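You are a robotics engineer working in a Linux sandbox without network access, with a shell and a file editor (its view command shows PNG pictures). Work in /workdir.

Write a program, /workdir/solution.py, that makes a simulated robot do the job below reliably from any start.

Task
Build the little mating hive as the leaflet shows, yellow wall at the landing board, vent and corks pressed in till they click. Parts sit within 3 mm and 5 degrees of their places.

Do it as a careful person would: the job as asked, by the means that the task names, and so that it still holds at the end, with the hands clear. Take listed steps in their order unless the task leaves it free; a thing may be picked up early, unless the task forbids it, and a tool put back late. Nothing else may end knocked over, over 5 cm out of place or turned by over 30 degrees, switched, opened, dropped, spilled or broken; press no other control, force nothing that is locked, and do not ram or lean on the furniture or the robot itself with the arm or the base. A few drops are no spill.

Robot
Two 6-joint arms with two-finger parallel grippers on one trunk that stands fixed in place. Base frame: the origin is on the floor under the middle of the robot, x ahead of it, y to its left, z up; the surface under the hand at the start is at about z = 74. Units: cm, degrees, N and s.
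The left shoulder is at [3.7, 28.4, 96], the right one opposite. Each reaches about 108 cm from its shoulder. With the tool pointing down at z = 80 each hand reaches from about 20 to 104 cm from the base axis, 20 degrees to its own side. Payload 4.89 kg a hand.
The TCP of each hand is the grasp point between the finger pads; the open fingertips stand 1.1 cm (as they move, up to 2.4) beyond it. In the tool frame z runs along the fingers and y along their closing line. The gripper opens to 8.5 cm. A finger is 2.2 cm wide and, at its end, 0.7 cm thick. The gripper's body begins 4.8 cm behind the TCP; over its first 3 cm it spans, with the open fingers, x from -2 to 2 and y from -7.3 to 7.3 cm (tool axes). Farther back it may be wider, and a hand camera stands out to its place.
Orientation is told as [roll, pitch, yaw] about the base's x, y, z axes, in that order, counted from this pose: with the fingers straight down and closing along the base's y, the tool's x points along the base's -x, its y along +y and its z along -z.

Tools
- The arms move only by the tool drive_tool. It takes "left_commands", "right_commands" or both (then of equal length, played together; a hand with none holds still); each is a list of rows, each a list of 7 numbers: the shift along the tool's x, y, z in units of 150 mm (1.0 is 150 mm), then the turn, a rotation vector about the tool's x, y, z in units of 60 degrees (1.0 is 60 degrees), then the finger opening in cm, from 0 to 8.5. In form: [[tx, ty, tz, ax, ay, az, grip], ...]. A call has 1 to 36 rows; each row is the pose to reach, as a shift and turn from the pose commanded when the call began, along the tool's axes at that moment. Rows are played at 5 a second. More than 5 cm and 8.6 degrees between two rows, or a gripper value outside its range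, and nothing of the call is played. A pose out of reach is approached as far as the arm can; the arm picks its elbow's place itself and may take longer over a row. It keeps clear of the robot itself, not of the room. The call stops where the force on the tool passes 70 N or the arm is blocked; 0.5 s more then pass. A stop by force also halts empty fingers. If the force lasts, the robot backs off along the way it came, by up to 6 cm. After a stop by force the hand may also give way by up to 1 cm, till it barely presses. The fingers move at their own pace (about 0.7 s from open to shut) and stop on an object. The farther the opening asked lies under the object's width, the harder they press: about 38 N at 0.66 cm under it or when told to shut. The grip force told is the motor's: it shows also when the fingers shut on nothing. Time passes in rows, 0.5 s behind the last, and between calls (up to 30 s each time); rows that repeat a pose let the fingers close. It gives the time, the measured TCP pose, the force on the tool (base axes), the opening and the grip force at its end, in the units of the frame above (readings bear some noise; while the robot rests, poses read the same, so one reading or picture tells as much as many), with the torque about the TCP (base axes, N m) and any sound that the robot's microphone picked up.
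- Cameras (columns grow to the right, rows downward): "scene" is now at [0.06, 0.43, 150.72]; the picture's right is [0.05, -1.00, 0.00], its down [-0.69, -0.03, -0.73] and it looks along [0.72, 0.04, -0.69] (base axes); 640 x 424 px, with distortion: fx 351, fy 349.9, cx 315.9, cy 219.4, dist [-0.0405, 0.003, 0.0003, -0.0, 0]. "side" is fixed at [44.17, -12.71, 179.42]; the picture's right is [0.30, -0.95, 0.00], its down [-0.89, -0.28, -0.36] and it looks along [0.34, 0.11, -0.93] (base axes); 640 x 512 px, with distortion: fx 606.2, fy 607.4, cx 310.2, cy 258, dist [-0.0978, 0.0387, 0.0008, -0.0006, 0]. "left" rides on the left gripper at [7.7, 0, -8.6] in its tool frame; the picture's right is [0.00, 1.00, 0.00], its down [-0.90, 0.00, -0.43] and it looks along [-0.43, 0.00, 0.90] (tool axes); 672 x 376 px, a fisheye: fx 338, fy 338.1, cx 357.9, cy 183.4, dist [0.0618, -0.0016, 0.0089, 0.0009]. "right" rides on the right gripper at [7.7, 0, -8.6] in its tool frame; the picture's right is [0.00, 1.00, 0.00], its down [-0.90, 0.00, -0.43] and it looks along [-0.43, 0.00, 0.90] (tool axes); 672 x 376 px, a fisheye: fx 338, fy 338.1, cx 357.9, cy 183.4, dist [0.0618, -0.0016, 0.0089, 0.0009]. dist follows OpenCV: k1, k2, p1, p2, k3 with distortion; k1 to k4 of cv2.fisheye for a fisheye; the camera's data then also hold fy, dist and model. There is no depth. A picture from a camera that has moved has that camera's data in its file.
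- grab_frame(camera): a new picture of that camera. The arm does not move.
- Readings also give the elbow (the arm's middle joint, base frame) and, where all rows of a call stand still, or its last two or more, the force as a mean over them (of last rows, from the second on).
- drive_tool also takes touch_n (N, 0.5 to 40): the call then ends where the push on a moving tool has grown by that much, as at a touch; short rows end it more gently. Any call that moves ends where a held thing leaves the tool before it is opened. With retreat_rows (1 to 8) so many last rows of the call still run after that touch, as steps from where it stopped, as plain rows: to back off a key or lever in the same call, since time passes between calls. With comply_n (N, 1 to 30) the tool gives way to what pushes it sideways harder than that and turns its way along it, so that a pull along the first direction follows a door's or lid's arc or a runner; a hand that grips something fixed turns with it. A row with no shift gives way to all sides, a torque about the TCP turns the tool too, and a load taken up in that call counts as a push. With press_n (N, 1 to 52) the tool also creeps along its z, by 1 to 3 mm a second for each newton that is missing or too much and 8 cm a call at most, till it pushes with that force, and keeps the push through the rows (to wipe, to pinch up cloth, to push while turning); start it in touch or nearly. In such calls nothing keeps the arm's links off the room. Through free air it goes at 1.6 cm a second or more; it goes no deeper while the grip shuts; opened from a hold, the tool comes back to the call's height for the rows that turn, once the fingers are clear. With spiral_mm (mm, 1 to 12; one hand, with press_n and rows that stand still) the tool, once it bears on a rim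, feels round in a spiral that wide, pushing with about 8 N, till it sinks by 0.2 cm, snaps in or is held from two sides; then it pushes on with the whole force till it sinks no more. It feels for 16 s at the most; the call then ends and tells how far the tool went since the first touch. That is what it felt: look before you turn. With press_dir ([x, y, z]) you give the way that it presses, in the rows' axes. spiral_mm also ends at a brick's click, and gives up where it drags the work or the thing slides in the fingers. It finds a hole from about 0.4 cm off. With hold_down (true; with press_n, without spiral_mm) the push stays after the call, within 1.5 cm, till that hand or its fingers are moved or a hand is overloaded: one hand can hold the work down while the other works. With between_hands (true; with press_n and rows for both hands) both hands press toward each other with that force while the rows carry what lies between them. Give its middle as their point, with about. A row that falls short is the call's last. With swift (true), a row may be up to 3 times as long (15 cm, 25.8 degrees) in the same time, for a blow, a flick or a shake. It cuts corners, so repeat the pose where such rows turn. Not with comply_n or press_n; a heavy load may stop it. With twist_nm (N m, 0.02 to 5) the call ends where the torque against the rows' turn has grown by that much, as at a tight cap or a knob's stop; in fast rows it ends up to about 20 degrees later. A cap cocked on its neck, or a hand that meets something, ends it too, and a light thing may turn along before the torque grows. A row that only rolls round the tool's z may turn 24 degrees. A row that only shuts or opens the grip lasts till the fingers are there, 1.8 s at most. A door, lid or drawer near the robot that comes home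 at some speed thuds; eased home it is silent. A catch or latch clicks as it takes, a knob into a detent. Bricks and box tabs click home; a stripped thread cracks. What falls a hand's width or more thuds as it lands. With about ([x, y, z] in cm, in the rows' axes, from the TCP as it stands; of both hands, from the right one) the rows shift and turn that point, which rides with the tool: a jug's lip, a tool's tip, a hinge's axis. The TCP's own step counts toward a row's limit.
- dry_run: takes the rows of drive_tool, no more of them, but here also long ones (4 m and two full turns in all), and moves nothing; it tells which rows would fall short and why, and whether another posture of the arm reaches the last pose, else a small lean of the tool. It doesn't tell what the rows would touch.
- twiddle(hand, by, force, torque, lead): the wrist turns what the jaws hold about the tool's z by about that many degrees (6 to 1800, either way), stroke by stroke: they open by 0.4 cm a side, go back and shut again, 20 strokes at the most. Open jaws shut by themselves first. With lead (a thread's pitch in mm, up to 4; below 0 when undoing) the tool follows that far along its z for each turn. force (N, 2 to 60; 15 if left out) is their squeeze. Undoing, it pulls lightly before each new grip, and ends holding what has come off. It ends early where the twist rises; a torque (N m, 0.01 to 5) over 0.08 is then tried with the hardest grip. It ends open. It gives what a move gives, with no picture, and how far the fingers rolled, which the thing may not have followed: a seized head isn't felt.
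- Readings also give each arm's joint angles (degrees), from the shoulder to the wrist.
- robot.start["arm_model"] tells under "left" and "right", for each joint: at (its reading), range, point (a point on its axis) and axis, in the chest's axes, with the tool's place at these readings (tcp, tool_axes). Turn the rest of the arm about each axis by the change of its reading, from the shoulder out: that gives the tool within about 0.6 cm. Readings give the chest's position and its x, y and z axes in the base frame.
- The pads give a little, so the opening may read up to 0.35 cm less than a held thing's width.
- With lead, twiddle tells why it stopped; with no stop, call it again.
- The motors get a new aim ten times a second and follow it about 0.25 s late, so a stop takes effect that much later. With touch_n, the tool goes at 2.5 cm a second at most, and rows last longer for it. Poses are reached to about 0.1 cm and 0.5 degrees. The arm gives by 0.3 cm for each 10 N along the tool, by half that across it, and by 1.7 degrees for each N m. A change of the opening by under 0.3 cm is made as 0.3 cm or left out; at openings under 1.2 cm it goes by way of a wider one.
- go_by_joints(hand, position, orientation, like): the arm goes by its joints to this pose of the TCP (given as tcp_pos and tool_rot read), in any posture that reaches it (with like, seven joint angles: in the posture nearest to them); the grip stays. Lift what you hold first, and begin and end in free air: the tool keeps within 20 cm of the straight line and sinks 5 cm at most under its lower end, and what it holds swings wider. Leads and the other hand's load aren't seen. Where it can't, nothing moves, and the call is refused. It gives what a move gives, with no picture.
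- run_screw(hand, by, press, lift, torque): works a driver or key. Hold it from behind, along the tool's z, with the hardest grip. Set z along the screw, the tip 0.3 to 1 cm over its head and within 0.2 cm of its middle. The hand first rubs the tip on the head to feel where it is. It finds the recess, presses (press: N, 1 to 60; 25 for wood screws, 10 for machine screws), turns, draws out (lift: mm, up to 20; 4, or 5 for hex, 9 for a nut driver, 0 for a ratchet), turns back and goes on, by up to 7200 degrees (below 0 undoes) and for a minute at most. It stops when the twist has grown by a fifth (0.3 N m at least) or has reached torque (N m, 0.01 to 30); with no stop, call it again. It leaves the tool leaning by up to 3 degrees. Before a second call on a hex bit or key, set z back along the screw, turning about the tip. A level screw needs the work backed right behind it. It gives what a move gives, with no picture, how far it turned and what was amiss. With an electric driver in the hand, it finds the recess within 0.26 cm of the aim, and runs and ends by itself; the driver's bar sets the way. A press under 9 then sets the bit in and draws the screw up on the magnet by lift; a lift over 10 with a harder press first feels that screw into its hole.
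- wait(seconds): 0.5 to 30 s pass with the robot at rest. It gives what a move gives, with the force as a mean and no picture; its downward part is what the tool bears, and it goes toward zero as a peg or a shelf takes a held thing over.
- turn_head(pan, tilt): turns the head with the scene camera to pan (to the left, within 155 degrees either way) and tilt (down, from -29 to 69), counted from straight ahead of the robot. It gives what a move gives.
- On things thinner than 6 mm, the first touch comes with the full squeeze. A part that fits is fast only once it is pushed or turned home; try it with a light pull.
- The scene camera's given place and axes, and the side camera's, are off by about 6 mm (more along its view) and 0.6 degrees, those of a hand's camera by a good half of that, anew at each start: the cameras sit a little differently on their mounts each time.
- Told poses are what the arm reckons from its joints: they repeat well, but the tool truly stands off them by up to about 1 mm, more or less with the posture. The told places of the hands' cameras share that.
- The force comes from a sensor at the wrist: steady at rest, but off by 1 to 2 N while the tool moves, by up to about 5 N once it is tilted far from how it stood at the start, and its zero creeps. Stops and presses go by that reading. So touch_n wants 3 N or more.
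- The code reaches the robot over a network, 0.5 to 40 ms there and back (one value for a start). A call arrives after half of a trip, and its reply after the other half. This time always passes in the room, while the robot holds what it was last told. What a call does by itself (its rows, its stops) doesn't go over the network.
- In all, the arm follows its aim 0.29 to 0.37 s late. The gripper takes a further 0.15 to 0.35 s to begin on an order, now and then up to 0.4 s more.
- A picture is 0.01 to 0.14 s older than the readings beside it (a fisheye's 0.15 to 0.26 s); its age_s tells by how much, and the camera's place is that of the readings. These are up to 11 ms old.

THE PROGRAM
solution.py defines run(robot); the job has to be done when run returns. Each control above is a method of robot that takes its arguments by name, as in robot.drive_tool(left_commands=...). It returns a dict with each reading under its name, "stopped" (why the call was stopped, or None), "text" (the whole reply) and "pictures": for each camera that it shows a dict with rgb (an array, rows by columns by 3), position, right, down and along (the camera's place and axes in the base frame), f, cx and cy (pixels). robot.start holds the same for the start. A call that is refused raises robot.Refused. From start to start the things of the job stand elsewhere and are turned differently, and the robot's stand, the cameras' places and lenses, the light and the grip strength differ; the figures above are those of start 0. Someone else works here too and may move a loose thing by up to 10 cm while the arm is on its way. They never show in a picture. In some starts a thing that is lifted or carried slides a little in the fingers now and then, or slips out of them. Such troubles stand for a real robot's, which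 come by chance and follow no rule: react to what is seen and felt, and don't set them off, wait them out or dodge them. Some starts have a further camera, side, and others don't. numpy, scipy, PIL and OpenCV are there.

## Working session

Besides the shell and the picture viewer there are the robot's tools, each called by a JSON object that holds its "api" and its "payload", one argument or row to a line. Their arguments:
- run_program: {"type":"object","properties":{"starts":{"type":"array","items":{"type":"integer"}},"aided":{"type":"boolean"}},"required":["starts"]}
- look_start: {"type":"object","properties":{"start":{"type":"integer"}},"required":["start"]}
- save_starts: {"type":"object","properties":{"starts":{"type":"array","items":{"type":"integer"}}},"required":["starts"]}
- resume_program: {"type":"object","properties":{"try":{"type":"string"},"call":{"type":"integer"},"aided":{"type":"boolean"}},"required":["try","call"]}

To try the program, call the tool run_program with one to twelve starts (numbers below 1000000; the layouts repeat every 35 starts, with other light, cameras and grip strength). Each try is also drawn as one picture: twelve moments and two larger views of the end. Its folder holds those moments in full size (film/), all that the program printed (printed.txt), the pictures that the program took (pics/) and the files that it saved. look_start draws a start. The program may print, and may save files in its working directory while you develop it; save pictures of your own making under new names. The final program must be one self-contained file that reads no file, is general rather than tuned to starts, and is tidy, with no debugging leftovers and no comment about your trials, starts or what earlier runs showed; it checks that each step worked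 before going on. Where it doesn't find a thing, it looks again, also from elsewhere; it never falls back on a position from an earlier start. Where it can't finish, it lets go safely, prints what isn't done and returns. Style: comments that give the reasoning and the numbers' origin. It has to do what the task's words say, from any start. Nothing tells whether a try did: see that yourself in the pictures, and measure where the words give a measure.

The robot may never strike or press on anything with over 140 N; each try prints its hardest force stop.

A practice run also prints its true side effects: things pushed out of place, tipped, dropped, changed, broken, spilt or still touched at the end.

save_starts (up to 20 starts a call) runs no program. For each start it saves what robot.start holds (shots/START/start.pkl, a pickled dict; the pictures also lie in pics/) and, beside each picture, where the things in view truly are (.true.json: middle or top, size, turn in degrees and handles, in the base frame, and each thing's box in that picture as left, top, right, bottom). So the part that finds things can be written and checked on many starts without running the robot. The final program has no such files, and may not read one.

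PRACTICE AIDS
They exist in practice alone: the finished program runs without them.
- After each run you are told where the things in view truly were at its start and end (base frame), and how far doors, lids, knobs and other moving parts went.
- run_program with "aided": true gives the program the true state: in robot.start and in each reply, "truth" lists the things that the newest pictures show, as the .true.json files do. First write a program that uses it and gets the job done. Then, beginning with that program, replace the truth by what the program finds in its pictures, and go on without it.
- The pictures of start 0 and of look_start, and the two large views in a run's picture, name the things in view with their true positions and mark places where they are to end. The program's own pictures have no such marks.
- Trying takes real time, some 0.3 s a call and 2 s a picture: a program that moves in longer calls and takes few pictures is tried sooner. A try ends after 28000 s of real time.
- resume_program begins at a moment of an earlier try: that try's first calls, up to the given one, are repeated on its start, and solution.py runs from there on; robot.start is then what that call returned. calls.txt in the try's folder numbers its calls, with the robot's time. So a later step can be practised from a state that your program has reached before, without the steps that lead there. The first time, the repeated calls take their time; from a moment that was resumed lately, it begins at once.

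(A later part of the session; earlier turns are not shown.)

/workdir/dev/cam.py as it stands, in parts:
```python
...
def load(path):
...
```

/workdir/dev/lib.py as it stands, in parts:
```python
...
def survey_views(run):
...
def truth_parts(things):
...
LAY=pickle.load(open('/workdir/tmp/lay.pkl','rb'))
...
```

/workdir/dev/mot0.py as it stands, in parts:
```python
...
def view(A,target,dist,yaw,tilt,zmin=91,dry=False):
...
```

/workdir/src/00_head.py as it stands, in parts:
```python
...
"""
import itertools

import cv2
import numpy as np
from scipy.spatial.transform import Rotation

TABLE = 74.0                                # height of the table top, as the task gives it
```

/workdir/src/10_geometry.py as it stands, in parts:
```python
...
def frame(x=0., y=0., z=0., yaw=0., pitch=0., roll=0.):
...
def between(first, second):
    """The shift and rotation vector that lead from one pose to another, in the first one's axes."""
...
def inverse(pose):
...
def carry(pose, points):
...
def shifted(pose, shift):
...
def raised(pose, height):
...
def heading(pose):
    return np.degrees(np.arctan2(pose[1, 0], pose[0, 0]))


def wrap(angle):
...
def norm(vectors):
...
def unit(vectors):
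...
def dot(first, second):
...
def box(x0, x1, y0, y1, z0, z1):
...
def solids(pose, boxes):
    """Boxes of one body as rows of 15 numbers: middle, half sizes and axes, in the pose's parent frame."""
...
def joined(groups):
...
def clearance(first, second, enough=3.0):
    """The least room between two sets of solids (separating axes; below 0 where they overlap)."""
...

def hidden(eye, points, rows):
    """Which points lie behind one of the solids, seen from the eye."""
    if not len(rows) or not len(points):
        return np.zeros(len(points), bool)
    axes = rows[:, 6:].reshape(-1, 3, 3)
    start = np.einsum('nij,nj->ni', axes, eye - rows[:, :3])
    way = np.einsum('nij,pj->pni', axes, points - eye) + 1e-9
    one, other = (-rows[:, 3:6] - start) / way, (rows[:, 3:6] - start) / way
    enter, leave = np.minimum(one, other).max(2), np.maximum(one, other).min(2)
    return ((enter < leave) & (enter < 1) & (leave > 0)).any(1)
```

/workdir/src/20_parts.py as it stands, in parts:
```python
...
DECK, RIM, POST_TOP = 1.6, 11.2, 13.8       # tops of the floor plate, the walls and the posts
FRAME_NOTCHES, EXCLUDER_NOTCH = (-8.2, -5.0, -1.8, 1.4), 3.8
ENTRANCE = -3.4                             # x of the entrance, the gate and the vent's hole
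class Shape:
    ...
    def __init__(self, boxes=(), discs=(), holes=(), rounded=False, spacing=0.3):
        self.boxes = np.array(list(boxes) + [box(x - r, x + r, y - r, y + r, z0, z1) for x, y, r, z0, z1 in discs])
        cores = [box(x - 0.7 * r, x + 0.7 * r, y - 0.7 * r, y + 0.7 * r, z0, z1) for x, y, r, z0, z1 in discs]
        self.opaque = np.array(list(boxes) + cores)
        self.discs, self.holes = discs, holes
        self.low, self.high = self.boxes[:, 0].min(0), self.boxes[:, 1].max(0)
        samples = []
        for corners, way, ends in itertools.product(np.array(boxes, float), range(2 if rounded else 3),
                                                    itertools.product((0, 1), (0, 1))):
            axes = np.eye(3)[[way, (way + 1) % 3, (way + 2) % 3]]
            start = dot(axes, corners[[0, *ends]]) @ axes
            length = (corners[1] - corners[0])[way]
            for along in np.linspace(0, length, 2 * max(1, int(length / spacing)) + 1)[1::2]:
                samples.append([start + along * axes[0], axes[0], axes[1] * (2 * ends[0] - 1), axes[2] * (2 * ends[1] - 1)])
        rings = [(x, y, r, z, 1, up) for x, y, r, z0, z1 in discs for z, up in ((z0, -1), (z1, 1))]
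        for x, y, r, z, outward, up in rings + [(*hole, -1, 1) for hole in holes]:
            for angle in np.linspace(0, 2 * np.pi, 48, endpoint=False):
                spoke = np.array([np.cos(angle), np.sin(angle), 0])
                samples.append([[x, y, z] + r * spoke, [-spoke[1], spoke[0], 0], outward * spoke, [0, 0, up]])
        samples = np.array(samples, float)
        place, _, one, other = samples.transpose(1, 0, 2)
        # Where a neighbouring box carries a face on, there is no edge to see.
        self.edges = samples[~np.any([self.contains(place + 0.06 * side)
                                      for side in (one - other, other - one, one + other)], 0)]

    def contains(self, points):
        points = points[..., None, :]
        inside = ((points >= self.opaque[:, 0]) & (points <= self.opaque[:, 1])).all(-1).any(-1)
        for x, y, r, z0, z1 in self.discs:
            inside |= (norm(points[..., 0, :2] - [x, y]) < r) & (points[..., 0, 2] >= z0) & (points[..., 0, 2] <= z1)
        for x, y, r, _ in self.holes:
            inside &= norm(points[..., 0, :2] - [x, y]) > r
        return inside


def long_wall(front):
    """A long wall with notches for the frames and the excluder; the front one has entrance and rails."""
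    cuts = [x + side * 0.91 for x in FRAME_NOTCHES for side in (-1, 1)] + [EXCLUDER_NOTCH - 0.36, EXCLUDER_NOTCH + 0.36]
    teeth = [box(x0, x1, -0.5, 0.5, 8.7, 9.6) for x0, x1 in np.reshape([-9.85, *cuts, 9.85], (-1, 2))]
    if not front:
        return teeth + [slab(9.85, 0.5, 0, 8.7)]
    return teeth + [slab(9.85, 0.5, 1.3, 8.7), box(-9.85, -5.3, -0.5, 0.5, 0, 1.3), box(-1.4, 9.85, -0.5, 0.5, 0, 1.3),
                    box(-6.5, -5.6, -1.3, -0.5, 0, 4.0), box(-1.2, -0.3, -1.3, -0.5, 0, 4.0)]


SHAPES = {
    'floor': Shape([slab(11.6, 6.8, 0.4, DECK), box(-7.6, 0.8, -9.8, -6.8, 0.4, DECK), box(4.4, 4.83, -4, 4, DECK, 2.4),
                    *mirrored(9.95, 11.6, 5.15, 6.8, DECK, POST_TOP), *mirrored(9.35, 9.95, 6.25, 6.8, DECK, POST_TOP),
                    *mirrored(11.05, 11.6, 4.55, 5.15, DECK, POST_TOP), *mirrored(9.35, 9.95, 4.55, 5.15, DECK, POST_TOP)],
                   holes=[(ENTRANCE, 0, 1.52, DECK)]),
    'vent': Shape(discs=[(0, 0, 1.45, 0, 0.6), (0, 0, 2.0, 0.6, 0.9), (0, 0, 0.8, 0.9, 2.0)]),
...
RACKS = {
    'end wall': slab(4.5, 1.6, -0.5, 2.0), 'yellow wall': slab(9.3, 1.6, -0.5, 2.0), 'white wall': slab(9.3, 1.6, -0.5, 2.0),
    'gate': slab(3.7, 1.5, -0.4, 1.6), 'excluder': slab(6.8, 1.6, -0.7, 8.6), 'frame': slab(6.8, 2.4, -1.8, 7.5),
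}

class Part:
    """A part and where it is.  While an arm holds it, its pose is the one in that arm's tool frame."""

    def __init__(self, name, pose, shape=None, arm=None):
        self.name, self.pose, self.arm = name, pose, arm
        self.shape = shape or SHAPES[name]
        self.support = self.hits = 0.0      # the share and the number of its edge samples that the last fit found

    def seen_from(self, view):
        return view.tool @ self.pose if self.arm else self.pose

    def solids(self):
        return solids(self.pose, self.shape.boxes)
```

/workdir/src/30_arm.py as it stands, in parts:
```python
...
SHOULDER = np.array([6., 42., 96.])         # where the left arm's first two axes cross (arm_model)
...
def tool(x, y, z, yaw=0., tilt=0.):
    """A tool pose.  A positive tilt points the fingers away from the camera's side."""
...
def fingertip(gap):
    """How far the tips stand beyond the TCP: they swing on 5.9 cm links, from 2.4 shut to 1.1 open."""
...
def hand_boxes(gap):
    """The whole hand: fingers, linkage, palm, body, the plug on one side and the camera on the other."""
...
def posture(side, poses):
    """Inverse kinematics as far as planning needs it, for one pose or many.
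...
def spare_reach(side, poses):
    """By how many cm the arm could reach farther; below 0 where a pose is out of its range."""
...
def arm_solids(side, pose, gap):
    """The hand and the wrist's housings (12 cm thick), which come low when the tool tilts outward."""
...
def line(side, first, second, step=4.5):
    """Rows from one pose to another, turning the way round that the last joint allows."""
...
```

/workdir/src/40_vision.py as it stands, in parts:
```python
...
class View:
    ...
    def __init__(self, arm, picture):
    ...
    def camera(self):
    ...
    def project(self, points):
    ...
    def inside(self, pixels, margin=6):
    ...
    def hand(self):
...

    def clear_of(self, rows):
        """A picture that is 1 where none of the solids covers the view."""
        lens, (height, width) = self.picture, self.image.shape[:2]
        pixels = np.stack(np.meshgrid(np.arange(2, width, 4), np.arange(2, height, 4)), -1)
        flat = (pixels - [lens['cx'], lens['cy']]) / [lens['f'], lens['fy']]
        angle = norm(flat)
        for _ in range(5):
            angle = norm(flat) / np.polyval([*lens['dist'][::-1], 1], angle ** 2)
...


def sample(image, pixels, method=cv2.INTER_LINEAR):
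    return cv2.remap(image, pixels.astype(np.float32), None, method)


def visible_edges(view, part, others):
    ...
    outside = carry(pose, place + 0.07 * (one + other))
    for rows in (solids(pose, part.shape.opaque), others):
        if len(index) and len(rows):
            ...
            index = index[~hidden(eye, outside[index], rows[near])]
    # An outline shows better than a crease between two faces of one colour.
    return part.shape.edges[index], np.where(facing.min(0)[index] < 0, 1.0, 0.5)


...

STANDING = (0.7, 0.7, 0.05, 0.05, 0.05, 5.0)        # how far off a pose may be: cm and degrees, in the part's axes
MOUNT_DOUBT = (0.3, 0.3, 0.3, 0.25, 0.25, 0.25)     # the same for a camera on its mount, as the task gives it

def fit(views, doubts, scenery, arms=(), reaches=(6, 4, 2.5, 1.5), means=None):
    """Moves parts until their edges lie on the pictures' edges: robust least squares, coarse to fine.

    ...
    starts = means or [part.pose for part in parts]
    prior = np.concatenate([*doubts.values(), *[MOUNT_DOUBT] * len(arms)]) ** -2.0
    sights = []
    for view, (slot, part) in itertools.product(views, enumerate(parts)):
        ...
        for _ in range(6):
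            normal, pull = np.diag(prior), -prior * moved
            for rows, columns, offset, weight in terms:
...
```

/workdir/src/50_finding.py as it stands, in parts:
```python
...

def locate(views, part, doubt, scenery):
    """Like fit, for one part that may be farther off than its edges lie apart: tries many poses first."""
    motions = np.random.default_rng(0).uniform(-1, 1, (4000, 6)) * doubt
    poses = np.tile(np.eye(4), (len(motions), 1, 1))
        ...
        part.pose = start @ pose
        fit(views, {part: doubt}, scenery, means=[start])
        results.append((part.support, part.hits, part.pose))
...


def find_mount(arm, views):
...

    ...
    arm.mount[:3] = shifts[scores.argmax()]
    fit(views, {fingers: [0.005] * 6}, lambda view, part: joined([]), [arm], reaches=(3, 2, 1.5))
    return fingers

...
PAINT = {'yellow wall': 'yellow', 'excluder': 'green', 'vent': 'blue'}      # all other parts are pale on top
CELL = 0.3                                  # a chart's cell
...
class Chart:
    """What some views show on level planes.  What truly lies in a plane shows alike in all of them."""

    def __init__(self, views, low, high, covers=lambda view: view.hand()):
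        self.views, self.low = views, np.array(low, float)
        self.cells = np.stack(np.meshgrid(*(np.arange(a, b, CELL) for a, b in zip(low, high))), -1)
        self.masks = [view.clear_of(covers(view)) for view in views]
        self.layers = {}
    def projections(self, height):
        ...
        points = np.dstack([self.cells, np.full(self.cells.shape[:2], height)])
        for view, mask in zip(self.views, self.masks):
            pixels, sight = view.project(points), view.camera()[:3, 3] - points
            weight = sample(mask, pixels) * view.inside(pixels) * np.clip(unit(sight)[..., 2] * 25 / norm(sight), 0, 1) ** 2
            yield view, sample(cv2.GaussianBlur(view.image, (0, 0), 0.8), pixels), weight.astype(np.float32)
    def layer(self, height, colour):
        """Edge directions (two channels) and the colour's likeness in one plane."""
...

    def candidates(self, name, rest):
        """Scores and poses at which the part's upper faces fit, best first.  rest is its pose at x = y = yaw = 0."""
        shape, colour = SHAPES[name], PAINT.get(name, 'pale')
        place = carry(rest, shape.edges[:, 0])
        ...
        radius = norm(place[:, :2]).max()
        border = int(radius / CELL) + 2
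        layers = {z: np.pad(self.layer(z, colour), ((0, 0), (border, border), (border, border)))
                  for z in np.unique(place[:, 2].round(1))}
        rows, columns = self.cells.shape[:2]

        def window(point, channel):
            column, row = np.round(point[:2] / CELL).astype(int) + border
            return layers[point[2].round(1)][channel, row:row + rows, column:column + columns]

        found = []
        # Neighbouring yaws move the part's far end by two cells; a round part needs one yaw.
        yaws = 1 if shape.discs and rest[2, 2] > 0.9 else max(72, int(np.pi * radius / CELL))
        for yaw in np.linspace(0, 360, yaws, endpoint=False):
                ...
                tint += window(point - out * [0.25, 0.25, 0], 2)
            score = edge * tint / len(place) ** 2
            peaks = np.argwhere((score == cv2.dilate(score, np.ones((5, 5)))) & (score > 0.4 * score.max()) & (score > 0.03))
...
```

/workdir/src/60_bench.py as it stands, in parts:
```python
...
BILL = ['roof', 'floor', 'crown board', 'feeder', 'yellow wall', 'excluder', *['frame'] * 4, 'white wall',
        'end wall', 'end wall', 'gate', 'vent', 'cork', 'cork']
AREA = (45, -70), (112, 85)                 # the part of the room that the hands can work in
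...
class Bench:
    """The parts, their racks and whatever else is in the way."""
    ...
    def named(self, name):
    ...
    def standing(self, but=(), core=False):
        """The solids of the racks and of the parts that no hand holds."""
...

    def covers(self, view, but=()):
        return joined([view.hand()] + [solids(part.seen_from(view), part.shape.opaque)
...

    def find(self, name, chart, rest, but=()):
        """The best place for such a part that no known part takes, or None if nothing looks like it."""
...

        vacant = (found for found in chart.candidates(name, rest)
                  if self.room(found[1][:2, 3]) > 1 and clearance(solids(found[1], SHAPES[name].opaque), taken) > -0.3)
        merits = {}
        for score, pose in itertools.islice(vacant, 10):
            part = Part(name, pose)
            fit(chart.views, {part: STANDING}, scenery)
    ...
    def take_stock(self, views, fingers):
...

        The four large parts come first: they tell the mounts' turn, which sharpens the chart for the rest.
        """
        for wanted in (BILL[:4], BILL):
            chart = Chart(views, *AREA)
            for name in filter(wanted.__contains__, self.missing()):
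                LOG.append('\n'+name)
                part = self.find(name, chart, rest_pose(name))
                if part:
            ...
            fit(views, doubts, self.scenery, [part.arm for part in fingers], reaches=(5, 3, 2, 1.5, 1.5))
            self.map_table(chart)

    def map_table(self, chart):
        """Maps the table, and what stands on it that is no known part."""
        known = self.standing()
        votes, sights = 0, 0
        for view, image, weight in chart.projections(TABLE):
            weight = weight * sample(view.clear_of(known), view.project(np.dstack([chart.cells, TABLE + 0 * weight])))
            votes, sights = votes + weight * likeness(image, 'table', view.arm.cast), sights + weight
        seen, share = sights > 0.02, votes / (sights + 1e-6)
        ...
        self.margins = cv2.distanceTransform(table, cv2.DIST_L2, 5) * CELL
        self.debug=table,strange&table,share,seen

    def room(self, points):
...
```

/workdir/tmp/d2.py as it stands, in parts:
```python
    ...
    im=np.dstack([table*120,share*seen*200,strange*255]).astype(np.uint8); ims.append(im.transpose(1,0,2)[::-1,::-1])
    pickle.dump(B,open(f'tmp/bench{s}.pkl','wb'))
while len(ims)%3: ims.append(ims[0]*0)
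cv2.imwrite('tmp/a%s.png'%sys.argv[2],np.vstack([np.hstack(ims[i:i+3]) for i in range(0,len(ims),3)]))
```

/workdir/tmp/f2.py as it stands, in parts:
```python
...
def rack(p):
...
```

```bash
cd /workdir && python3 - <<'E'
s=open('src/10_geometry.py').read()
s=s[:s.index("def hidden(")]+'''def depths(eye, ways, rows):
    """How far one gets from the eye along each way (unit vectors) before meeting one of the solids."""
    nearest = np.full(len(ways), 1e4)
    middles = rows[:, :3] - eye
    # Only the ways that meet a solid's bounding ball need the exact test.
    tangents = dot(middles, middles) - dot(rows[:, 3:6], rows[:, 3:6])
    way, row = np.nonzero(ways @ middles.T > np.where(tangents > 0, np.sqrt(abs(tangents)), -np.inf))
    axes = rows[:, 6:].reshape(-1, 3, 3)
    middle, half = np.einsum('nij,nj->ni', axes, middles)[row], rows[row, 3:6]
    speed = np.einsum('nij,nj->ni', axes[row], ways[way]) + 1e-9
    one, other = (middle - half) / speed, (middle + half) / speed
    enter, leave = np.minimum(one, other).max(1), np.maximum(one, other).min(1)
    met = (enter < leave) & (leave > 0)
    np.minimum.at(nearest, way[met], enter[met])
    return nearest


def hidden(eye, points, rows):
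    """Which points lie behind one of the solids, seen from the eye."""
    return depths(eye, unit(points - eye), rows) < norm(points - eye)
'''
open('src/10_geometry.py','w').write(s)
s=open('src/40_vision.py').read()
a=s.index("    def clear_of"); b=s.index("def sample(")
s=s[:a]+'''    def depth_map(self, rows):
        """For each pixel, the distance to the nearest of the solids, their outlines widened by a few pixels."""
        lens, (height, width) = self.picture, self.image.shape[:2]
        pixels = np.stack(np.meshgrid(np.arange(1, width, 3), np.arange(1, height, 3)), -1)
        flat = (pixels - [lens['cx'], lens['cy']]) / [lens['f'], lens['fy']]
        angle = norm(flat)
        for _ in range(5):
            angle = norm(flat) / np.polyval([*lens['dist'][::-1], 1], angle ** 2)
        rays = np.dstack([unit(flat) * np.sin(angle)[..., None], np.cos(angle)]).reshape(-1, 3)
        found = depths(self.camera()[:3, 3], rays @ self.camera()[:3, :3].T, rows).reshape(angle.shape)
        return cv2.resize(cv2.erode(found.astype(np.float32), np.ones((3, 3))), (width, height), interpolation=cv2.INTER_NEAREST)


'''+s[b:]
a=s.index("    for rows in (solids(pose, part.shape.opaque), others):"); b=s.index("    # An outline shows")
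s=s[:a]+"    index = index[~hidden(eye, outside[index], joined([solids(pose, part.shape.opaque), others]))]\n"+s[b:]
open('src/40_vision.py','w').write(s)
s=open('src/50_finding.py').read()
s=s.replace('''    def __init__(self, views, low, high, covers=lambda view: view.hand()):
        self.views, self.low = views, np.array(low, float)''','''    def __init__(self, views, low, high, covers):
        self.views = views''')
s=s.replace("self.masks = [view.clear_of(covers(view)) for view in views]","self.depth_maps = [view.depth_map(covers(view)) for view in views]")
s=s.replace("for view, mask in zip(self.views, self.masks):","for view, depth_map in zip(self.views, self.depth_maps):")
s=s.replace("            weight = sample(mask, pixels) * view.inside(pixels) * np.clip(","            clear = view.inside(pixels) & (sample(depth_map, pixels, cv2.INTER_NEAREST) > norm(sight) - 1)\n            weight = clear * np.clip(")
s=s.replace('''        border = int(radius / CELL) + 2
        layers = {z: np.pad(self.layer(z, colour), ((0, 0), (border, border), (border, border)))
                  for z in np.unique(place[:, 2].round(1))}
        rows, columns = self.cells.shape[:2]

        def window(point, channel):
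            column, row = np.round(point[:2] / CELL).astype(int) + border
            return layers[point[2].round(1)][channel, row:row + rows, column:column + columns]

        found = []
''','''        border = int((radius + 2) / CELL) + 2
        layers = {z: np.pad(self.layer(z, tint), ((0, 0), (border, border), (border, border)))
                  for z, tint in [(z, colour) for z in np.unique(place[:, 2].round(1))] + [(TABLE, 'table')]}
        rows, columns = self.cells.shape[:2]

        def window(point, channel):
            column, row = np.round(point[:2] / CELL).astype(int) + border
            return layers[point[2].round(1)][channel, row:row + rows, column:column + columns]

        # Much looks like a small part; the true one has the table round it.
        ring = [carry(frame(z=TABLE, yaw=angle), [radius + 1.5, 0, 0]) for angle in range(0, 360, 20)]
        apart = 0.3 + 0.7 * np.mean([window(point, 2) for point in ring], 0) if radius < 4 else 1
        found = []
''')
s=s.replace("score = edge * tint / len(place) ** 2","score = apart * edge * tint / len(place) ** 2")
open('src/50_finding.py','w').write(s)
s=open('src/60_bench.py').read()
s=s.replace('''        The four large parts come first: they tell the mounts' turn, which sharpens the chart for the rest.
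''','''        Large parts come first: they tell the mounts' turn and what is hidden, which sharpens the chart for the rest.
''')
s=s.replace('''        for wanted in (BILL[:4], BILL):
            chart = Chart(views, *AREA)
''','''        for wanted in (BILL[:4], BILL[:13], BILL):
            chart = self.chart(views)
''')
s=s.replace("            self.map_table(chart)\n","            self.map_table(self.chart(views))\n")
s=s.replace('''    def find(self''','''    def chart(self, views, area=AREA, but=()):
        return Chart(views, *area, lambda view: joined([self.covers(view), self.standing(but, core=True)]))

    def find(self''')
s=s.replace("        known = self.standing()\n","").replace("            weight = weight * sample(view.clear_of(known), view.project(np.dstack([chart.cells, TABLE + 0 * weight])))\n","")
open('src/60_bench.py','w').write(s)
E
./py tmp/d2.py v 0 1 2 3 4 5 > tmp/o1.txt & ./py tmp/d2.py v 6 7 8 9 10 11 > tmp/o2.txt; wait; cat tmp/o1.txt tmp/o2.txt | grep -E "^([0-9]|gate|vent)" | cut -c1-100
```

```text
gate 77/54/171 77/52/164 60/27/129 60/27/128 59/27/142 59/27/143 52/32/80 51/32/80 50/22/145 50/23/1
vent 69/65/212 
0 29.3 missing [] bad [] 74 65 71 74 71 79 78 74 74 73 74 77 69 76 64 72 68 65 67 [array([74.,  6.])
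gate 79/76/240 79/76/240 65/26/128 65/27/135 60/25/139 60/25/140 58/27/165 58/25/152 58/28/189 58/28
vent 66/73/261 
1 29.5 missing [] bad [] 78 75 79 77 71 76 83 83 82 77 78 82 74 77 73 74 77 73 64 [array([65., 14.])
gate 80/71/224 79/71/224 59/20/172 59/20/174 56/18/158 56/18/157 55/19/168 54/18/168 54/18/140 53/18
vent 44/70/353 
2 29.5 missing [] bad [] 77 71 72 69 71 78 82 75 76 76 75 73 67 72 70 73 71 63 63 [array([66., 20.])
gate 81/79/251 80/79/251 60/26/119 60/26/118 53/39/106 52/25/138 52/39/86 52/25/138 52/39/105 52/38/
vent 71/73/246 
3 30.0 missing [] bad [] 77 70 73 77 74 79 80 76 76 74 73 75 72 79 73 70 67 59 63 [array([68., 29.])
gate 76/67/284 76/66/278 59/30/151 59/25/119 58/25/119 58/30/149 57/27/182 57/27/180 57/26/129 57/26
vent 66/71/309 
4 28.2 missing [] bad [] 68 70 75 67 72 81 78 77 71 75 72 71 75 67 72 68 65 68 68 [array([69., 27.])
gate 79/78/244 79/78/244 61/29/120 61/29/120 60/27/121 59/29/125 55/39/94 55/39/94 51/41/78 51/40/77
vent 66/76/344 
5 26.5 missing [] bad [] 74 70 71 67 71 80 84 78 76 72 77 76 67 78 77 78 68 64 60 [array([62., 19.])
gate 78/80/324 77/80/324 57/33/181 57/33/180 53/26/166 52/26/165 51/24/156 51/25/159 49/20/129 49/20
vent 67/68/225 
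6 33.0 missing [] bad [] 72 70 65 66 71 77 72 71 68 63 68 69 66 80 69 75 61 61 78 [array([65., 21.])
gate 79/69/310 78/70/306 59/66/64 59/20/120 59/20/122 59/30/137 59/29/116 59/53/37 57/41/79 57/42/79
vent 66/68/252 
7 30.3 missing [] bad [] 70 67 71 73 64 77 77 74 70 72 70 72 65 70 68 79 71 63 69 [array([ 65., -11.
gate 68/24/128 68/24/128 68/74/231 67/74/231 66/26/142 66/25/140 66/28/166 66/28/168 65/29/202 64/29
vent 46/69/400 
8 30.5 missing [] bad [] 77 73 71 72 72 74 85 79 77 73 80 76 69 74 70 70 70 64 54 [array([63.,  5.])
gate 78/79/423 78/79/423 64/33/188 64/33/189 61/30/171 61/30/171 60/31/141 60/31/141 59/18/109 59/32
vent 71/74/249 
9 30.7 missing [] bad [] 79 74 76 81 77 85 81 83 81 76 79 77 75 80 74 74 78 68 76 [array([76., 11.])
gate 79/71/243 78/71/243 61/16/105 60/17/109 58/28/143 57/29/146 56/20/104 56/21/121 56/20/118 55/20
vent 62/64/222 
10 28.3 missing [] bad [] 78 63 69 72 66 85 81 77 78 74 74 75 71 72 66 76 71 59 47 [array([78., 12.]
gate 78/75/237 77/75/238 59/26/123 59/26/123 59/26/130 59/26/130 54/25/69 54/25/70 54/32/70 54/32/70
vent 67/70/197 
11 27.6 missing [] bad [] 76 66 71 65 68 76 70 74 72 67 71 71 67 75 71 68 74 69 61 [array([68.,  4.]
```

```bash
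cd /workdir && python3 - <<'E'
s=open('src/40_vision.py').read()
s=s.replace("    prior = np.concatenate([*doubts.values(), *[MOUNT_DOUBT] * len(arms)]) ** -2.0\n","    spreads = block_diag(*doubts.values(), *[MOUNT_DOUBT] * len(arms))\n    prior = inverse(spreads @ spreads.T)\n")
s=s.replace("normal, pull = np.diag(prior), -prior * moved","normal, pull = prior.copy(), -prior @ moved")
a=s.index("STANDING = "); b=s.index("def fit(")
s=s[:a]+'''def doubt(*sizes, about=np.eye(4)):
    """How far off a pose may be: three shifts and three turns, along the axes of a frame within the part."""
    axes, lever = about[:3, :3], np.radians(np.cross(about[:3, 3], about[:3, :3].T).T)
    return np.block([[axes, lever], [0 * axes, axes]]) * sizes


STANDING = doubt(0.7, 0.7, 0.05, 0.05, 0.05, 5.0)
EXACT = doubt(*[0.005] * 6)
MOUNT_DOUBT = doubt(0.3, 0.3, 0.3, 0.25, 0.25, 0.25)        # a camera on its mount, as the task gives it


'''+s[b:]
open('src/40_vision.py','w').write(s)
s=open('src/00_head.py').read()
s=s.replace("import itertools\n","import copy\nimport itertools\n").replace("from scipy.spatial","from scipy.linalg import block_diag\nfrom scipy.spatial")
open('src/00_head.py','w').write(s)
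s=open('src/50_finding.py').read()
s=s.replace("def locate(views, part, doubt, scenery)","def locate(views, part, spread, scenery)").replace("(4000, 6)) * doubt","(4000, 6)) @ spread.T").replace("{part: doubt}","{part: spread}").replace("[0.005] * 6","EXACT")
s=s.replace('''    def candidates(self, name, rest):
        """Scores and poses at which the part's upper faces fit, best first.  rest is its pose at x = y = yaw = 0."""
        shape, colour = SHAPES[name], PAINT.get(name, 'pale')''','''    def candidates(self, shape, colour, rest):
        """Scores and poses at which a shape's upper faces fit, best first.  rest is its pose at x = y = yaw = 0."""''')
s=s.replace("yaws = 1 if shape.discs and rest[2, 2] > 0.9 else","yaws = 1 if shape.round and rest[2, 2] > 0.9 else")
open('src/50_finding.py','w').write(s)
s=open('src/20_parts.py').read()
s=s.replace("        self.discs, self.holes = discs, holes\n","        self.discs, self.holes, self.round = discs, holes, not boxes\n")
s=s.replace('''        return inside

''','''        return inside

    def plus(self, other, pose):
        """This shape with another one built in, which stands square to it."""
        both = copy.copy(self)
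        both.boxes = np.vstack([self.boxes, np.sort(carry(pose, other.boxes), 1)])
        both.opaque = np.vstack([self.opaque, np.sort(carry(pose, other.opaque), 1)])
        edges = other.edges @ pose[:3, :3].T
        edges[:, 0] += pose[:3, 3]
        both.edges = np.vstack([self.edges, edges])
        return both

''',1)
s=s.replace('''

class Part:''','''

# The leaflet's steps from 2 on: each part with its place in the hive.
STEPS = [('vent', frame(ENTRANCE, 0, DECK - 0.6)),
         ('end wall', frame(10.5, 0, DECK, 90)), ('end wall', frame(-10.5, 0, DECK, 90)),
         ('white wall', frame(0, 5.7, DECK)), ('yellow wall', frame(0, -5.7, DECK)),
         ('gate', frame(ENTRANCE, -6.45, DECK)), ('feeder', frame(7.4, 0, DECK, 90)),
         ('excluder', frame(EXCLUDER_NOTCH, 0, RIM - 9.5, 90)),
         *[('frame', frame(x, 0, RIM - 8.4, 90)) for x in FRAME_NOTCHES],
         ('crown board', frame(0, 0, RIM)), ('cork', frame(5, 0, RIM + 0.1)), ('cork', frame(-5, 0, RIM + 0.1)),
         ('roof', frame(0, 0, POST_TOP - 3.2))]

# The heights of a part's foot at which it may catch on its way down: post tops, rim, rails, notches, rib, holes.
ENTRIES = {
    'vent': (DECK,), 'end wall': (POST_TOP,), 'white wall': (POST_TOP,), 'yellow wall': (POST_TOP,),
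    'gate': (DECK + 4.0,), 'feeder': (POST_TOP, RIM, 2.4), 'excluder': (RIM, RIM - 8.6), 'frame': (RIM, RIM - 7.5),
    'crown board': (POST_TOP,), 'cork': (RIM + 0.7,), 'roof': (POST_TOP,),
}


class Part:''')
open('src/20_parts.py','w').write(s)
s=open('src/60_bench.py').read()
s=s.replace("[0.005] * 6","EXACT").replace("itertools.islice(vacant, 10)","itertools.islice(vacant, 16)")
s=s.replace('''    def find(self, name, chart, rest, but=()):''','''    def find(self, name, shape, chart, rest, but=()):''')
s=s.replace("chart.candidates(name, rest)","chart.candidates(shape, PAINT.get(name, 'pale'), rest)").replace("SHAPES[name].opaque), taken)","shape.opaque), taken)").replace("part = Part(name, pose)","part = Part(name, pose, shape)")
s=s.replace("self.find(name, chart,","self.find(name, SHAPES[name], chart,")
s=s.replace('''        self.debug=table,strange&table,share,seen
''','''        # Each foreign thing counts as twice as tall as it is wide, up to the leaflets' 28 cm, in strips 3 cm wide.
        count, labels, stats, _ = cv2.connectedComponentsWithStats(strange & table)
        blocks = []
        for label, row in itertools.product(range(1, count), range(0, len(labels), 10)):
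            cells = chart.cells[row:row + 10][labels[row:row + 10] == label]
            height = min(28, 2 * CELL * np.sqrt(stats[label, cv2.CC_STAT_AREA]))
            if len(cells):
                blocks.append([[*cells.min(0), TABLE], [*cells.max(0), TABLE + height]])
        self.foreign = solids(np.eye(4), blocks)
''')
s=s.replace('''    def covers(''','''    def obstacles(self, but=()):
        top = solids(np.eye(4), [[[*AREA[0], TABLE - 5], [*AREA[1], TABLE]]])
        return joined([self.standing(but), self.foreign, top])

    def covers(''')
open('src/60_bench.py','w').write(s)
s=open('tmp/d2.py').read()
s=s[:s.index("    table,strange")]+"    pickle.dump(B,open(f'tmp/bench{s}.pkl','wb'))\n"
open('tmp/d2.py','w').write(s)
E
cat > src/70_planning.py <<'E'


# ---------------------------------------------------------------- planning

SIDES = ('left', 'right')
PARKED = {'left': tool(38, 54, 108), 'right': tool(38, -54, 108)}

# How each part is held: its width there, the opening on the way in and on letting go, the lowest
# height that the pads may reach, and the places (x, y) and tool yaws to choose from.  The depths
# follow from the room beside the part in its rack and in the hive.
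ACROSS, ALONG, ANY = (0, 180), (90, -90), range(0, 360, 30)
HOLDS = {
    'floor': (2.25, 4.4, 4.4, 10.6, [(x, y) for x in (-10.475, 10.475) for y in (-5.675, 5.675)], ALONG),
    'vent': (1.6, 3.8, 3.0, 1.0, [(0, 0)], ANY),
    'end wall': (1.0, 3.0, 2.6, 6.4, [(0, 0), (-2, 0), (2, 0)], ACROSS),
    'yellow wall': (1.0, 3.0, 2.6, 6.4, [(0, 0), (-3.5, 0), (3.5, 0)], ACROSS),
    'white wall': (1.0, 3.0, 2.6, 6.4, [(0, 0), (-3.5, 0), (3.5, 0)], ACROSS),
    'gate': (5.4, 7.0, 6.4, 4.2, [(0, 0)], ALONG),
    'feeder': (1.0, 2.4, 1.8, 8.2, [(0, 0)], ACROSS),
    'excluder': (0.6, 2.8, 1.3, 8.2, [(0, 0), (-2, 0), (2, 0)], ACROSS),
    'frame': (1.7, 2.6, 2.1, 7.4, [(0, 0), (-2, 0), (2, 0)], ACROSS),
    'crown board': (1.6, 3.8, 3.0, 0.85, [(0, 0), (0, -2.5), (0, 2.5)], ALONG),
    'cork': (3.0, 5.2, 4.2, 0.72, [(0, 0)], ANY),
    'roof': (1.7, 3.9, 3.2, 3.95, [(0, 0), (-2, 0), (2, 0)], ACROSS),
}


class Grip:
    """A way to hold a part: the tool's pose in the part's frame, and the openings that go with it."""

    def __init__(self, pose, width, opening, release, cost):
        self.pose, self.width, self.opening, self.release, self.cost = pose, width, opening, release, cost


@functools.cache
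def grips(name):
    """All ways to hold a part.  A tilt about the closing line lengthens the reach, but upright is best."""
    width, opening, release, lowest, places, yaws = HOLDS[name]
    found = []
    for (x, y), yaw, tilt in itertools.product(places, yaws, (7, 14) if name == 'gate' else (0, 15, -15, 30, -30, 45, -45)):
        tips = tool(x, y, lowest + 1.1 * abs(np.sin(np.radians(tilt))), yaw, tilt)
        if name == 'gate':
            # No finger fits between gate and wall: the pads take its edges, flush with its inner face.
            tips = tips @ frame(x=1.1 - 0.16)
        pose = tips @ frame(z=-fingertip(width))
        body = np.array(hand_boxes(opening)[2:])
        if clearance(solids(pose, body), solids(np.eye(4), SHAPES[name].boxes)) > 0.02:
            off_middle = 0 if name == 'floor' else np.hypot(x, y)
            found.append(Grip(pose, width, opening, release, (tilt / 20) ** 2 + 0.3 * off_middle))
    return found


def turns(name):
    """The turns about the vertical that leave a part the same."""
    yaws = ANY if SHAPES[name].round else (0,) if name in ('floor', 'yellow wall', 'white wall') else ACROSS
    return np.array([frame(yaw=yaw) for yaw in yaws])


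def strain(side, poses, height):
    """A cost for reaching poses and the ones so much higher: 0 when easy, infinite when out of reach."""
    spare = np.minimum(spare_reach(side, poses), spare_reach(side, raised(poses, height)))
    return np.where(spare > 0, np.maximum(0, 1 - spare / 4), np.inf)


def lift_for(part):
    """How far a part has to rise straight up to be out of its rack."""
    return max(3.0, RACKS[part.name][1][2] + 1.3) if part.name in RACKS else 3.0


def hover_for(name, seat):
    """How far over its seat a part is lined up."""
    return ENTRIES[name][0] + 1.0 - seat[2, 3]


def hand_room(side, pose, gap, obstacles, height):
    """The least room round a hand that comes straight down to a pose from so much higher."""
    return min(clearance(arm_solids(side, raised(pose, step), gap), obstacles) for step in np.linspace(0, height, 4))


class Plan:
    """Which arm takes a part how, and where the part ends."""

    def __init__(self, side, grip, turn, drop, cost):
        self.side, self.grip, self.turn, self.drop, self.cost = side, grip, turn, drop, cost


def takings(part, obstacles):
    """The arms and grips with which a part can be taken where it stands, with their costs."""
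    options = []
    for side, grip in itertools.product(SIDES, grips(part.name)):
        pose = part.pose @ grip.pose
        cost = grip.cost + strain(side, pose, max(lift_for(part), 5.0))
        if cost < np.inf:
            room = hand_room(side, pose, grip.opening, obstacles, 6.0)
            if room > 0.08:
                options.append((cost + max(0, 0.5 - room), side, grip))
    return options


def plans(part, target, hover, obstacles, options=None):
    """Ways to bring a part to a target, the best first."""
    variants, ranked = turns(part.name), []
    for cost, side, grip in takings(part, obstacles) if options is None else options:
        ends = target @ variants @ grip.pose
        swing = 1 - ends[:, :3, 1] @ (part.pose @ grip.pose)[:3, 1]
        costs = cost + strain(side, ends, hover + 1) + 0.1 * swing + abs(posture(side, ends)[1]) / 600
        ranked += [(total, side, grip, turn) for total, turn in zip(costs, variants) if total < np.inf]
    for cost, side, grip, turn in sorted(ranked, key=lambda option: option[0]):
        # Where the fingers don't fit beside a frame, it is let go a little early, once its lugs are in the notches.
        for drop in (0, 0.25, 0.5) if part.name == 'frame' else (0,):
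            if hand_room(side, raised(target @ turn @ grip.pose, drop), grip.release, obstacles, hover) > 0.05:
                yield Plan(side, grip, turn, drop, cost)
                break


def route(side, start, goal, gap, load, obstacles, margin=1.3):
    """Rows from one pose to another that keep the hand and its load (solids in the tool frame) clear, or None.

    The way leads straight up, across and straight down; the longer ones rise higher and pull in
    toward the shoulder, where the arm has more room to turn.
    """
    def room(pose):
        carried = np.hstack([carry(pose, load[:, :3]), load[:, 3:6], (load[:, 6:].reshape(-1, 3) @ pose[:3, :3].T).reshape(-1, 9)])
        return clearance(joined([arm_solids(side, pose, gap), carried]), obstacles, margin + 0.1)

    def corners(pose, height, pull):
        rises = [rise for rise in np.linspace(0, height - pose[2, 3], 12) if spare_reach(side, raised(pose, rise)) > 0]
        inward = unit(SHOULDER[:2] * [1, 1 if side == 'left' else -1] - pose[:2, 3])
        return [pose, raised(pose, max(rises, default=0)), shifted(pose, [*(pull * inward), height - pose[2, 3]])]

    @functools.cache
    def passable(first, second, need):
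        poses = np.array(line(side, np.reshape(first, (4, 4)), np.reshape(second, (4, 4)), 2.0))
        return spare_reach(side, poses).min() > -0.5 and all(room(pose) > need for pose in poses)

    needs = [min(margin, room(start) - 0.1), margin, margin, margin, min(margin, room(goal) - 0.1)]
    pulls = (0, 7, 16, 28)
    for rise, one, other in sorted(itertools.product((0, 2, 4, 7, 10, 14, 19), pulls, pulls),
                                   key=lambda way: 2 * way[0] + way[1] + way[2]):
        height = max(start[2, 3], goal[2, 3]) + rise
        points = corners(start, height, one) + corners(goal, height, other)[::-1]
        legs = [(first, second, need) for first, second, need in zip(points, points[1:], needs)
                if norm(between(first, second)) > 1e-3]
        if all(passable(tuple(first.ravel()), tuple(second.ravel()), need) for first, second, need in legs):
            return [pose for first, second, _ in legs for pose in line(side, first, second, 4.0) + [second]]
    return None


def footprint(rows):
    """Points 1 cm apart over the outlines of some solids, seen from above."""
    outlines = []
    for row in rows:
        ticks = [np.linspace(-half, half, int(2 * half) + 2) for half in row[3:6]]
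        outlines.append(row[:3] + np.stack(np.meshgrid(*ticks), -1).reshape(-1, 3) @ row[6:].reshape(3, 3))
    return np.unique(np.vstack([np.zeros((0, 3)), *outlines])[:, :2].round(1), axis=0)


def distances(poses, shape, rows):
    """For each of many standing poses of a shape, how far it keeps from some solids, seen from above."""
    if not len(rows):
        return np.full(len(poses), np.inf)
    own = footprint(solids(np.eye(4), shape.boxes))
    points = own @ poses[:, :2, :2].transpose(0, 2, 1) + poses[:, None, :2, 3]
    return KDTree(footprint(rows)).query(points, distance_upper_bound=20)[0].min(1)


MOVABLE = ('vent', 'cork', 'feeder')        # small things that may be set aside and stand safely anywhere
ELBOW_ROOM = 4.0                            # so far a small thing must stand from others for the hand to take it


def building_sites(bench):
    """Places for the floor from which every part can be reached, best first, each with the parts in its way.

    The racks lie within the right arm's reach and the covers within the left one's, and the floor
    mostly stands too far out for both; so it is moved to where the two arms' reaches overlap.
    """
    floor = bench.named('floor')[0]
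    sites = np.array([floor.pose] + [frame(x, y, TABLE, yaw) for yaw in (-90, -80, -100, 0, 90, 180)
                                     for x in np.arange(55, 90, 1.0) for y in np.arange(-40, 40, 1.5)])
    plate = np.array([[x, y, 0, 1] for x in (-11.6, 11.6) for y in (-6.8, 6.8)])
    edge = bench.room((sites @ plate.T).transpose(0, 2, 1)).min(1)
    sites, edge = sites[edge > 0.9], edge[edge > 0.9]
    loose = [part for part in bench.parts if part.name in MOVABLE]
    apart = distances(sites, floor.shape, joined([bench.standing([floor, *loose]), bench.foreign]))
    # The hand is 15 cm wide where it takes the gate by its edges.
    usable = (apart > 1.0) & (distances(sites, floor.shape, joined([part.solids() for part in bench.named('gate')])) > 5.5)
    sites, cost = sites[usable], (np.maximum(0, 2.5 - edge) + np.maximum(0, 2.5 - apart))[usable] / 2
    in_way = np.array([distances(sites, floor.shape, part.solids()) < ELBOW_ROOM for part in loose]).reshape(len(loose), -1)
    cost += 1.5 * in_way.sum(0)

    def easiest(options, targets, hover):
        return np.min([np.full(len(sites), np.inf)] + [(cost + strain(side, ends @ grip.pose, hover + 1))
                                                       for cost, side, grip in options for ends in targets], 0)

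    moved = norm(sites[:, :2, 3] - floor.pose[:2, 3]) + abs(wrap(heading(sites) - heading(floor.pose))) / 5
    cost += np.where(moved > 0, 1 + moved / 40 + easiest(takings(floor, bench.obstacles([floor])), [sites], 10), 0)
    built = floor.shape
    options = {part: takings(part, bench.obstacles([part, floor, *loose])) for part in bench.parts if part is not floor}
    for name, seat in STEPS:
        hive, hover = solids(np.eye(4), built.boxes), hover_for(name, seat)

        @functools.cache
        def fitting(grip):
            return [seat @ turn for turn in turns(name)[::3 if SHAPES[name].round else 1]
                    if clearance(solids(raised(seat @ turn @ grip.pose, 0.5 * (name == 'frame')), hand_boxes(grip.release)), hive) > 0.05]

        for part in bench.named(name):
            best = np.min([np.full(len(sites), np.inf)] + [easiest([option], [sites @ end for end in fitting(option[2])], hover)
                                                           for option in options[part]], 0)
            # A small thing can be passed from one arm to the other by way of the table.
            cost += (np.minimum(best, 3) if name in MOVABLE else best) / len(bench.named(name))
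        built = built.plus(SHAPES[name], seat)
    for index in np.argsort(cost)[:np.isfinite(cost).sum()]:
        yield sites[index], [part for part, blocks in zip(loose, in_way[:, index]) if blocks], cost[index]


def spare_places(bench, part, keep_clear, sides=SIDES):
    """Free places on the table to set a small part down, best first: near, roomy and in reach of the given arms."""
    places = np.array([frame(x, y, TABLE, yaw) for yaw in ((0,) if part.shape.round else (0, 90))
                       for x in np.arange(55, 92, 1.5) for y in np.arange(-60, 70, 1.5)])
    places = places[bench.room(places[:, :2, 3]) > norm(part.shape.high[:2]) + 2]
    apart = distances(places, part.shape, joined([bench.standing([part]), bench.foreign, keep_clear]))
    cost = norm(places[:, :2, 3] - part.pose[:2, 3]) / 30 + np.where(apart > ELBOW_ROOM - 1, np.maximum(0, 7 - apart), np.inf)
    for side in sides:
        cost += 2 * strain(side, places @ tool(0, 0, part.shape.high[2] + 2), 6)
    return places[np.argsort(cost)[:np.isfinite(cost).sum()]]
E
sed -i 's/^import itertools/import functools\nimport itertools/; s/^from scipy.spatial.transform/from scipy.spatial import KDTree\nfrom scipy.spatial.transform/' src/00_head.py
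sed -i 's/return np.degrees(np.arctan2(pose\[1, 0\], pose\[0, 0\]))/return np.degrees(np.arctan2(pose[..., 1, 0], pose[..., 0, 0]))/' src/10_geometry.py
cat >> dev/lib.py <<'E'
LOG=[]
def bench_for(s):
    import os
    if os.path.exists(f'/workdir/tmp/bench{s}.pkl'): return pickle.load(open(f'/workdir/tmp/bench{s}.pkl','rb'))
    B=Bench(); B.parts=truth_parts(LAY[s]); g=B.named('gate')[0].pose[:2,3]-[65.2,-9]
    for p in B.parts:
        if p.name in RACKS: B.racks[p]=solids(p.pose,[RACKS[p.name]])
    c=np.stack(np.meshgrid(*(np.arange(a,b,CELL) for a,b in zip(*AREA))),-1)
    B.margins=np.clip(np.minimum(c[...,0]-56.9-g[0],54+g[1]-c[...,1]),0,None)
    B.foreign=solids(np.eye(4),[box(100+g[0],112,-1+g[1],35+g[1],74,102),box(99+g[0],112,-70+g[1],-35+g[1],74,102)])
    rng=np.random.default_rng(s)
    while 1:
        p=Part('cork',frame(rng.uniform(61,72)+g[0],rng.uniform(-20,35)+g[1],74))
        if clearance(p.solids(),B.standing(),5)>4: B.parts.append(p); return B
E
cat > tmp/p1.py <<'E'
from lib import *
for s in map(int,sys.argv[1:]):
    B=bench_for(s); t=time.time()
    r=next(building_sites(B),None)
    print(s,'%.1fs'%(time.time()-t),r and (r[0][:2,3],round(heading(r[0])),[p.name for p in r[1]],round(r[2],1)))
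E
./py tmp/d2.py q 0 1 2 3 4 5 | cut -c1-40 & ./py tmp/d2.py q 6 7 8 9 10 11 | cut -c1-40; wait; ./py tmp/p1.py 0 4 6
```

```text
0 29.0 missing [] bad [] 74 65 71 74 71 
1 31.6 missing [] bad [] 78 75 79 77 71 
2 29.9 missing [] bad [] 77 71 72 69 71 
3 32.7 missing [] bad [] 77 70 73 77 74 
4 34.5 missing [] bad [] 68 70 75 67 72 
5 32.7 missing [] bad [] 74 70 71 67 71 
6 31.9 missing [] bad [] 72 70 65 66 71 
7 31.4 missing [] bad [] 70 67 71 73 64 
8 29.9 missing [] bad [] 77 73 71 72 72 
9 33.6 missing [] bad [] 79 74 76 81 77 
10 34.9 missing [] bad [] 78 63 69 72 66
11 33.9 missing [] bad [] 76 66 71 65 68
0 4.7s None
4 4.5s None
6 5.2s None
```

```bash
cd /workdir && cat > tmp/p2.py <<'E'
from lib import *
B=bench_for(int(sys.argv[1])); floor=B.named('floor')[0]; built=floor.shape
for p in B.parts:
    o=takings(p,B.obstacles([p])); print(p.name,len(grips(p.name)),[(s,len([1 for x in o if x[1]==s]),round(float(min([x[0] for x in o if x[1]==s],default=-1)),1)) for s in SIDES])
for name,seat in STEPS:
    hive=solids(np.eye(4),built.boxes)
    print(name,np.array([max(clearance(solids(raised(seat@t@g.pose,.5*(name=='frame')),hand_boxes(g.release)),hive) for t in turns(name)[:2]) for g in grips(name)])[:12])
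    built=built.plus(SHAPES[name],seat)
E
./py tmp/p2.py 0
```

```text
roof 42 [('left', 27, 0.0), ('right', 0, -1.0)]
floor 52 [('left', 12, 0.6), ('right', 15, 0.0)]
crown board 42 [('left', 0, -1.0), ('right', 0, -1.0)]
feeder 14 [('left', 0, -1.0), ('right', 12, 0.0)]
yellow wall 40 [('left', 2, 2.8), ('right', 7, 0.1)]
excluder 42 [('left', 0, -1.0), ('right', 0, -1.0)]
frame 42 [('left', 0, -1.0), ('right', 0, -1.0)]
frame 42 [('left', 0, -1.0), ('right', 0, -1.0)]
frame 42 [('left', 0, -1.0), ('right', 0, -1.0)]
frame 42 [('left', 0, -1.0), ('right', 0, -1.0)]
white wall 40 [('left', 0, -1.0), ('right', 4, 1.7)]
end wall 42 [('left', 6, 2.0), ('right', 11, 0.1)]
end wall 42 [('left', 0, -1.0), ('right', 7, 0.7)]
gate 4 [('left', 4, 0.1), ('right', 4, 0.1)]
vent 84 [('left', 59, 0.0), ('right', 53, 0.0)]
cork 84 [('left', 48, 0.0), ('right', 45, 0.0)]
cork 84 [('left', 57, 0.0), ('right', 25, 0.6)]
vent [ 0.05  0.35  0.48 -1.9   0.47 -1.9   0.35 -1.38 -1.3   0.48 -2.16  0.47]
end wall [ 2.55  0.97  0.97  0.01  0.01 -1.13 -1.13  2.55  0.97  0.97  0.01  0.01]
end wall [ 2.55  0.97  0.97  0.01  0.01 -1.13 -1.13  2.55  0.97  0.97  0.01  0.01]
white wall [ 3.    2.1   3.    0.08  0.9   0.16 -1.42  3.    2.1   3.    0.08  0.9 ]
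yellow wall [ 3.    2.1   3.    0.08  0.9   0.16 -1.42  3.    2.1   3.    0.08  0.9 ]
gate [-0.64  0.03 -0.64  0.03]
feeder [ 0.45  0.45  0.45  0.32  0.32 -0.71 -0.71  0.45  0.45  0.45  0.32  0.32]
excluder [-0.1  -0.1  -0.1  -0.1  -0.1  -0.64 -0.64 -0.1  -0.1  -0.1  -0.1  -0.1 ]
frame [0.1  0.1  0.1  0.1  0.1  0.02 0.02 0.1  0.1  0.1  0.1  0.1 ]
frame [0.17 0.22 0.22 0.23 0.23 0.02 0.02 0.17 0.22 0.22 0.23 0.23]
frame [0.17 0.22 0.22 0.23 0.23 0.18 0.18 0.17 0.22 0.22 0.23 0.23]
frame [0.17 0.22 0.22 0.23 0.23 0.18 0.18 0.17 0.22 0.22 0.23 0.23]
crown board [0.93 0.93 0.93 0.92 0.92 0.9  0.9  0.93 0.93 0.93 0.92 0.92]
cork [0.26 0.25 0.25 0.24 0.24 0.05 0.22 0.26 0.25 0.25 0.24 0.24]
cork [0.26 0.25 0.25 0.24 0.24 0.22 0.22 0.26 0.25 0.25 0.24 0.24]
roof [1.24 1.27 1.27 1.23 1.23 1.22 1.22 1.24 1.27 1.27 1.23 1.23]
```

```bash
cd /workdir && cat > tmp/p3.py <<'E'
from lib import *
B=bench_for(0); p=B.named('crown board')[0]; g=grips(p.name)[0]; P=p.pose@g.pose
print(P,spare_reach('left',P),[clearance(arm_solids('left',P,3.8),o) for o in(B.standing([p]),B.foreign)],B.foreign[:,:6])
V,arms=survey_views('009_start3'); B=bench_for(3)
ims=[]
for v in (V[4],V[7],V[6]):
    c=v.project(B.named('excluder')[0].pose[:3,3]+[6,0,4]).astype(int); ims.append(cv2.resize(cv2.copyMakeBorder(v.picture['rgb'],200,200,200,200,0)[c[1]+110:c[1]+290,c[0]+115:c[0]+285][::-1,::-1,::-1],None,fx=3,fy=3,interpolation=cv2.INTER_CUBIC))
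cv2.imwrite('tmp/a.png',(255*(np.hstack(ims)/255)**.6).astype(np.uint8))
E
./py tmp/p3.py
```

```text
[[ 0.05  1.   -0.   81.42]
 [ 1.   -0.05  0.   25.8 ]
 [ 0.   -0.   -1.   77.19]
 [ 0.    0.    0.    1.  ]] 13.652734585916079 [3.0, np.float64(-2.386977620261555)] [[100.5  -68.35  87.16   0.3    1.05  13.16]
 [101.1  -65.65  87.16   0.9    1.35  13.16]
 [101.7  -62.65  87.16   1.5    1.35  13.16]
 [102.15 -59.65  87.16   1.95   1.35  13.16]
 [102.75 -56.65  87.16   2.55   1.35  13.16]
 [103.5  -53.65  87.16   3.     1.35  13.16]
 [103.8  -50.65  87.16   3.6    1.35  13.16]
 [104.4  -47.65  87.16   4.2    1.35  13.16]
 [105.   -44.65  87.16   4.8    1.35  13.16]
 [105.6  -41.65  87.16   5.4    1.35  13.16]
 [106.35 -39.1   87.16   5.25   0.9   13.16]
 [ 57.9  -35.5   74.67   0.     0.6    0.67]
 [ 57.9  -17.2   76.67   0.     0.9    2.67]
 [ 57.9  -14.65  76.67   0.     1.35   2.67]
 [ 57.9  -11.65  76.67   0.     1.35   2.67]
 [ 57.9   -8.65  76.67   0.     1.35   2.67]
 [ 57.9   -5.65  76.67   0.     1.35   2.67]
 [ 57.9   -2.65  76.67   0.     1.35   2.67]
 [ 57.9    0.35  76.67   0.     1.35   2.67]
 [ 57.9    3.35  76.67   0.     1.35   2.67]
 [ 57.9    5.15  76.67   0.     0.15   2.67]
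 [107.7   -5.65  88.     4.2    1.35  14.  ]
 [107.4   -2.65  88.     4.5    1.35  14.  ]
 [107.25   0.35  88.     4.65   1.35  14.  ]
 [107.1    3.35  88.     4.8    1.35  14.  ]
 [106.95   6.35  88.     4.95   1.35  14.  ]
 [106.8    9.35  88.     5.1    1.35  14.  ]
 [106.65  12.35  88.     5.25   1.35  14.  ]
 [106.35  15.35  88.     5.55   1.35  14.  ]
 [106.2   18.35  88.     5.7    1.35  14.  ]
 [106.05  21.35  88.     5.85   1.35  14.  ]
 [105.9   24.35  88.     6.     1.35  14.  ]
 [105.75  27.35  88.     6.15   1.35  14.  ]
 [105.45  30.35  88.     6.45   1.35  14.  ]
 [105.45  33.35  88.     6.45   1.35  14.  ]
 [105.45  35.75  88.     6.45   0.75  14.  ]
 [106.95  10.25  75.77   0.75   0.45   1.77]
 [106.95  11.15  75.77   0.75   0.15   1.77]
 [ 87.    19.55  81.76   2.7    0.15   7.76]
 [ 87.    21.35  81.76   3.6    1.35   7.76]
 [ 87.    24.35  81.76   3.6    1.35   7.76]
 [ 86.1   27.35  81.76   2.7    1.35   7.76]
 [ 85.95  29.45  81.76   1.95   0.45   7.76]
 [ 72.9   21.5   79.62   2.4    1.2    5.62]
 [ 72.9   24.35  79.62   2.4    1.35   5.62]
 [ 72.45  27.05  79.62   1.95   1.05   5.62]
 [ 78.15  21.5   80.42   2.25   1.2    6.42]
 [ 78.15  24.35  80.42   2.25   1.35   6.42]
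 [ 78.3   27.35  80.42   2.1    1.35   6.42]
 [ 77.85  29.45  80.42   1.65   0.45   6.42]
 [ 71.85  29.75  75.77   0.75   0.75   1.77]]
```

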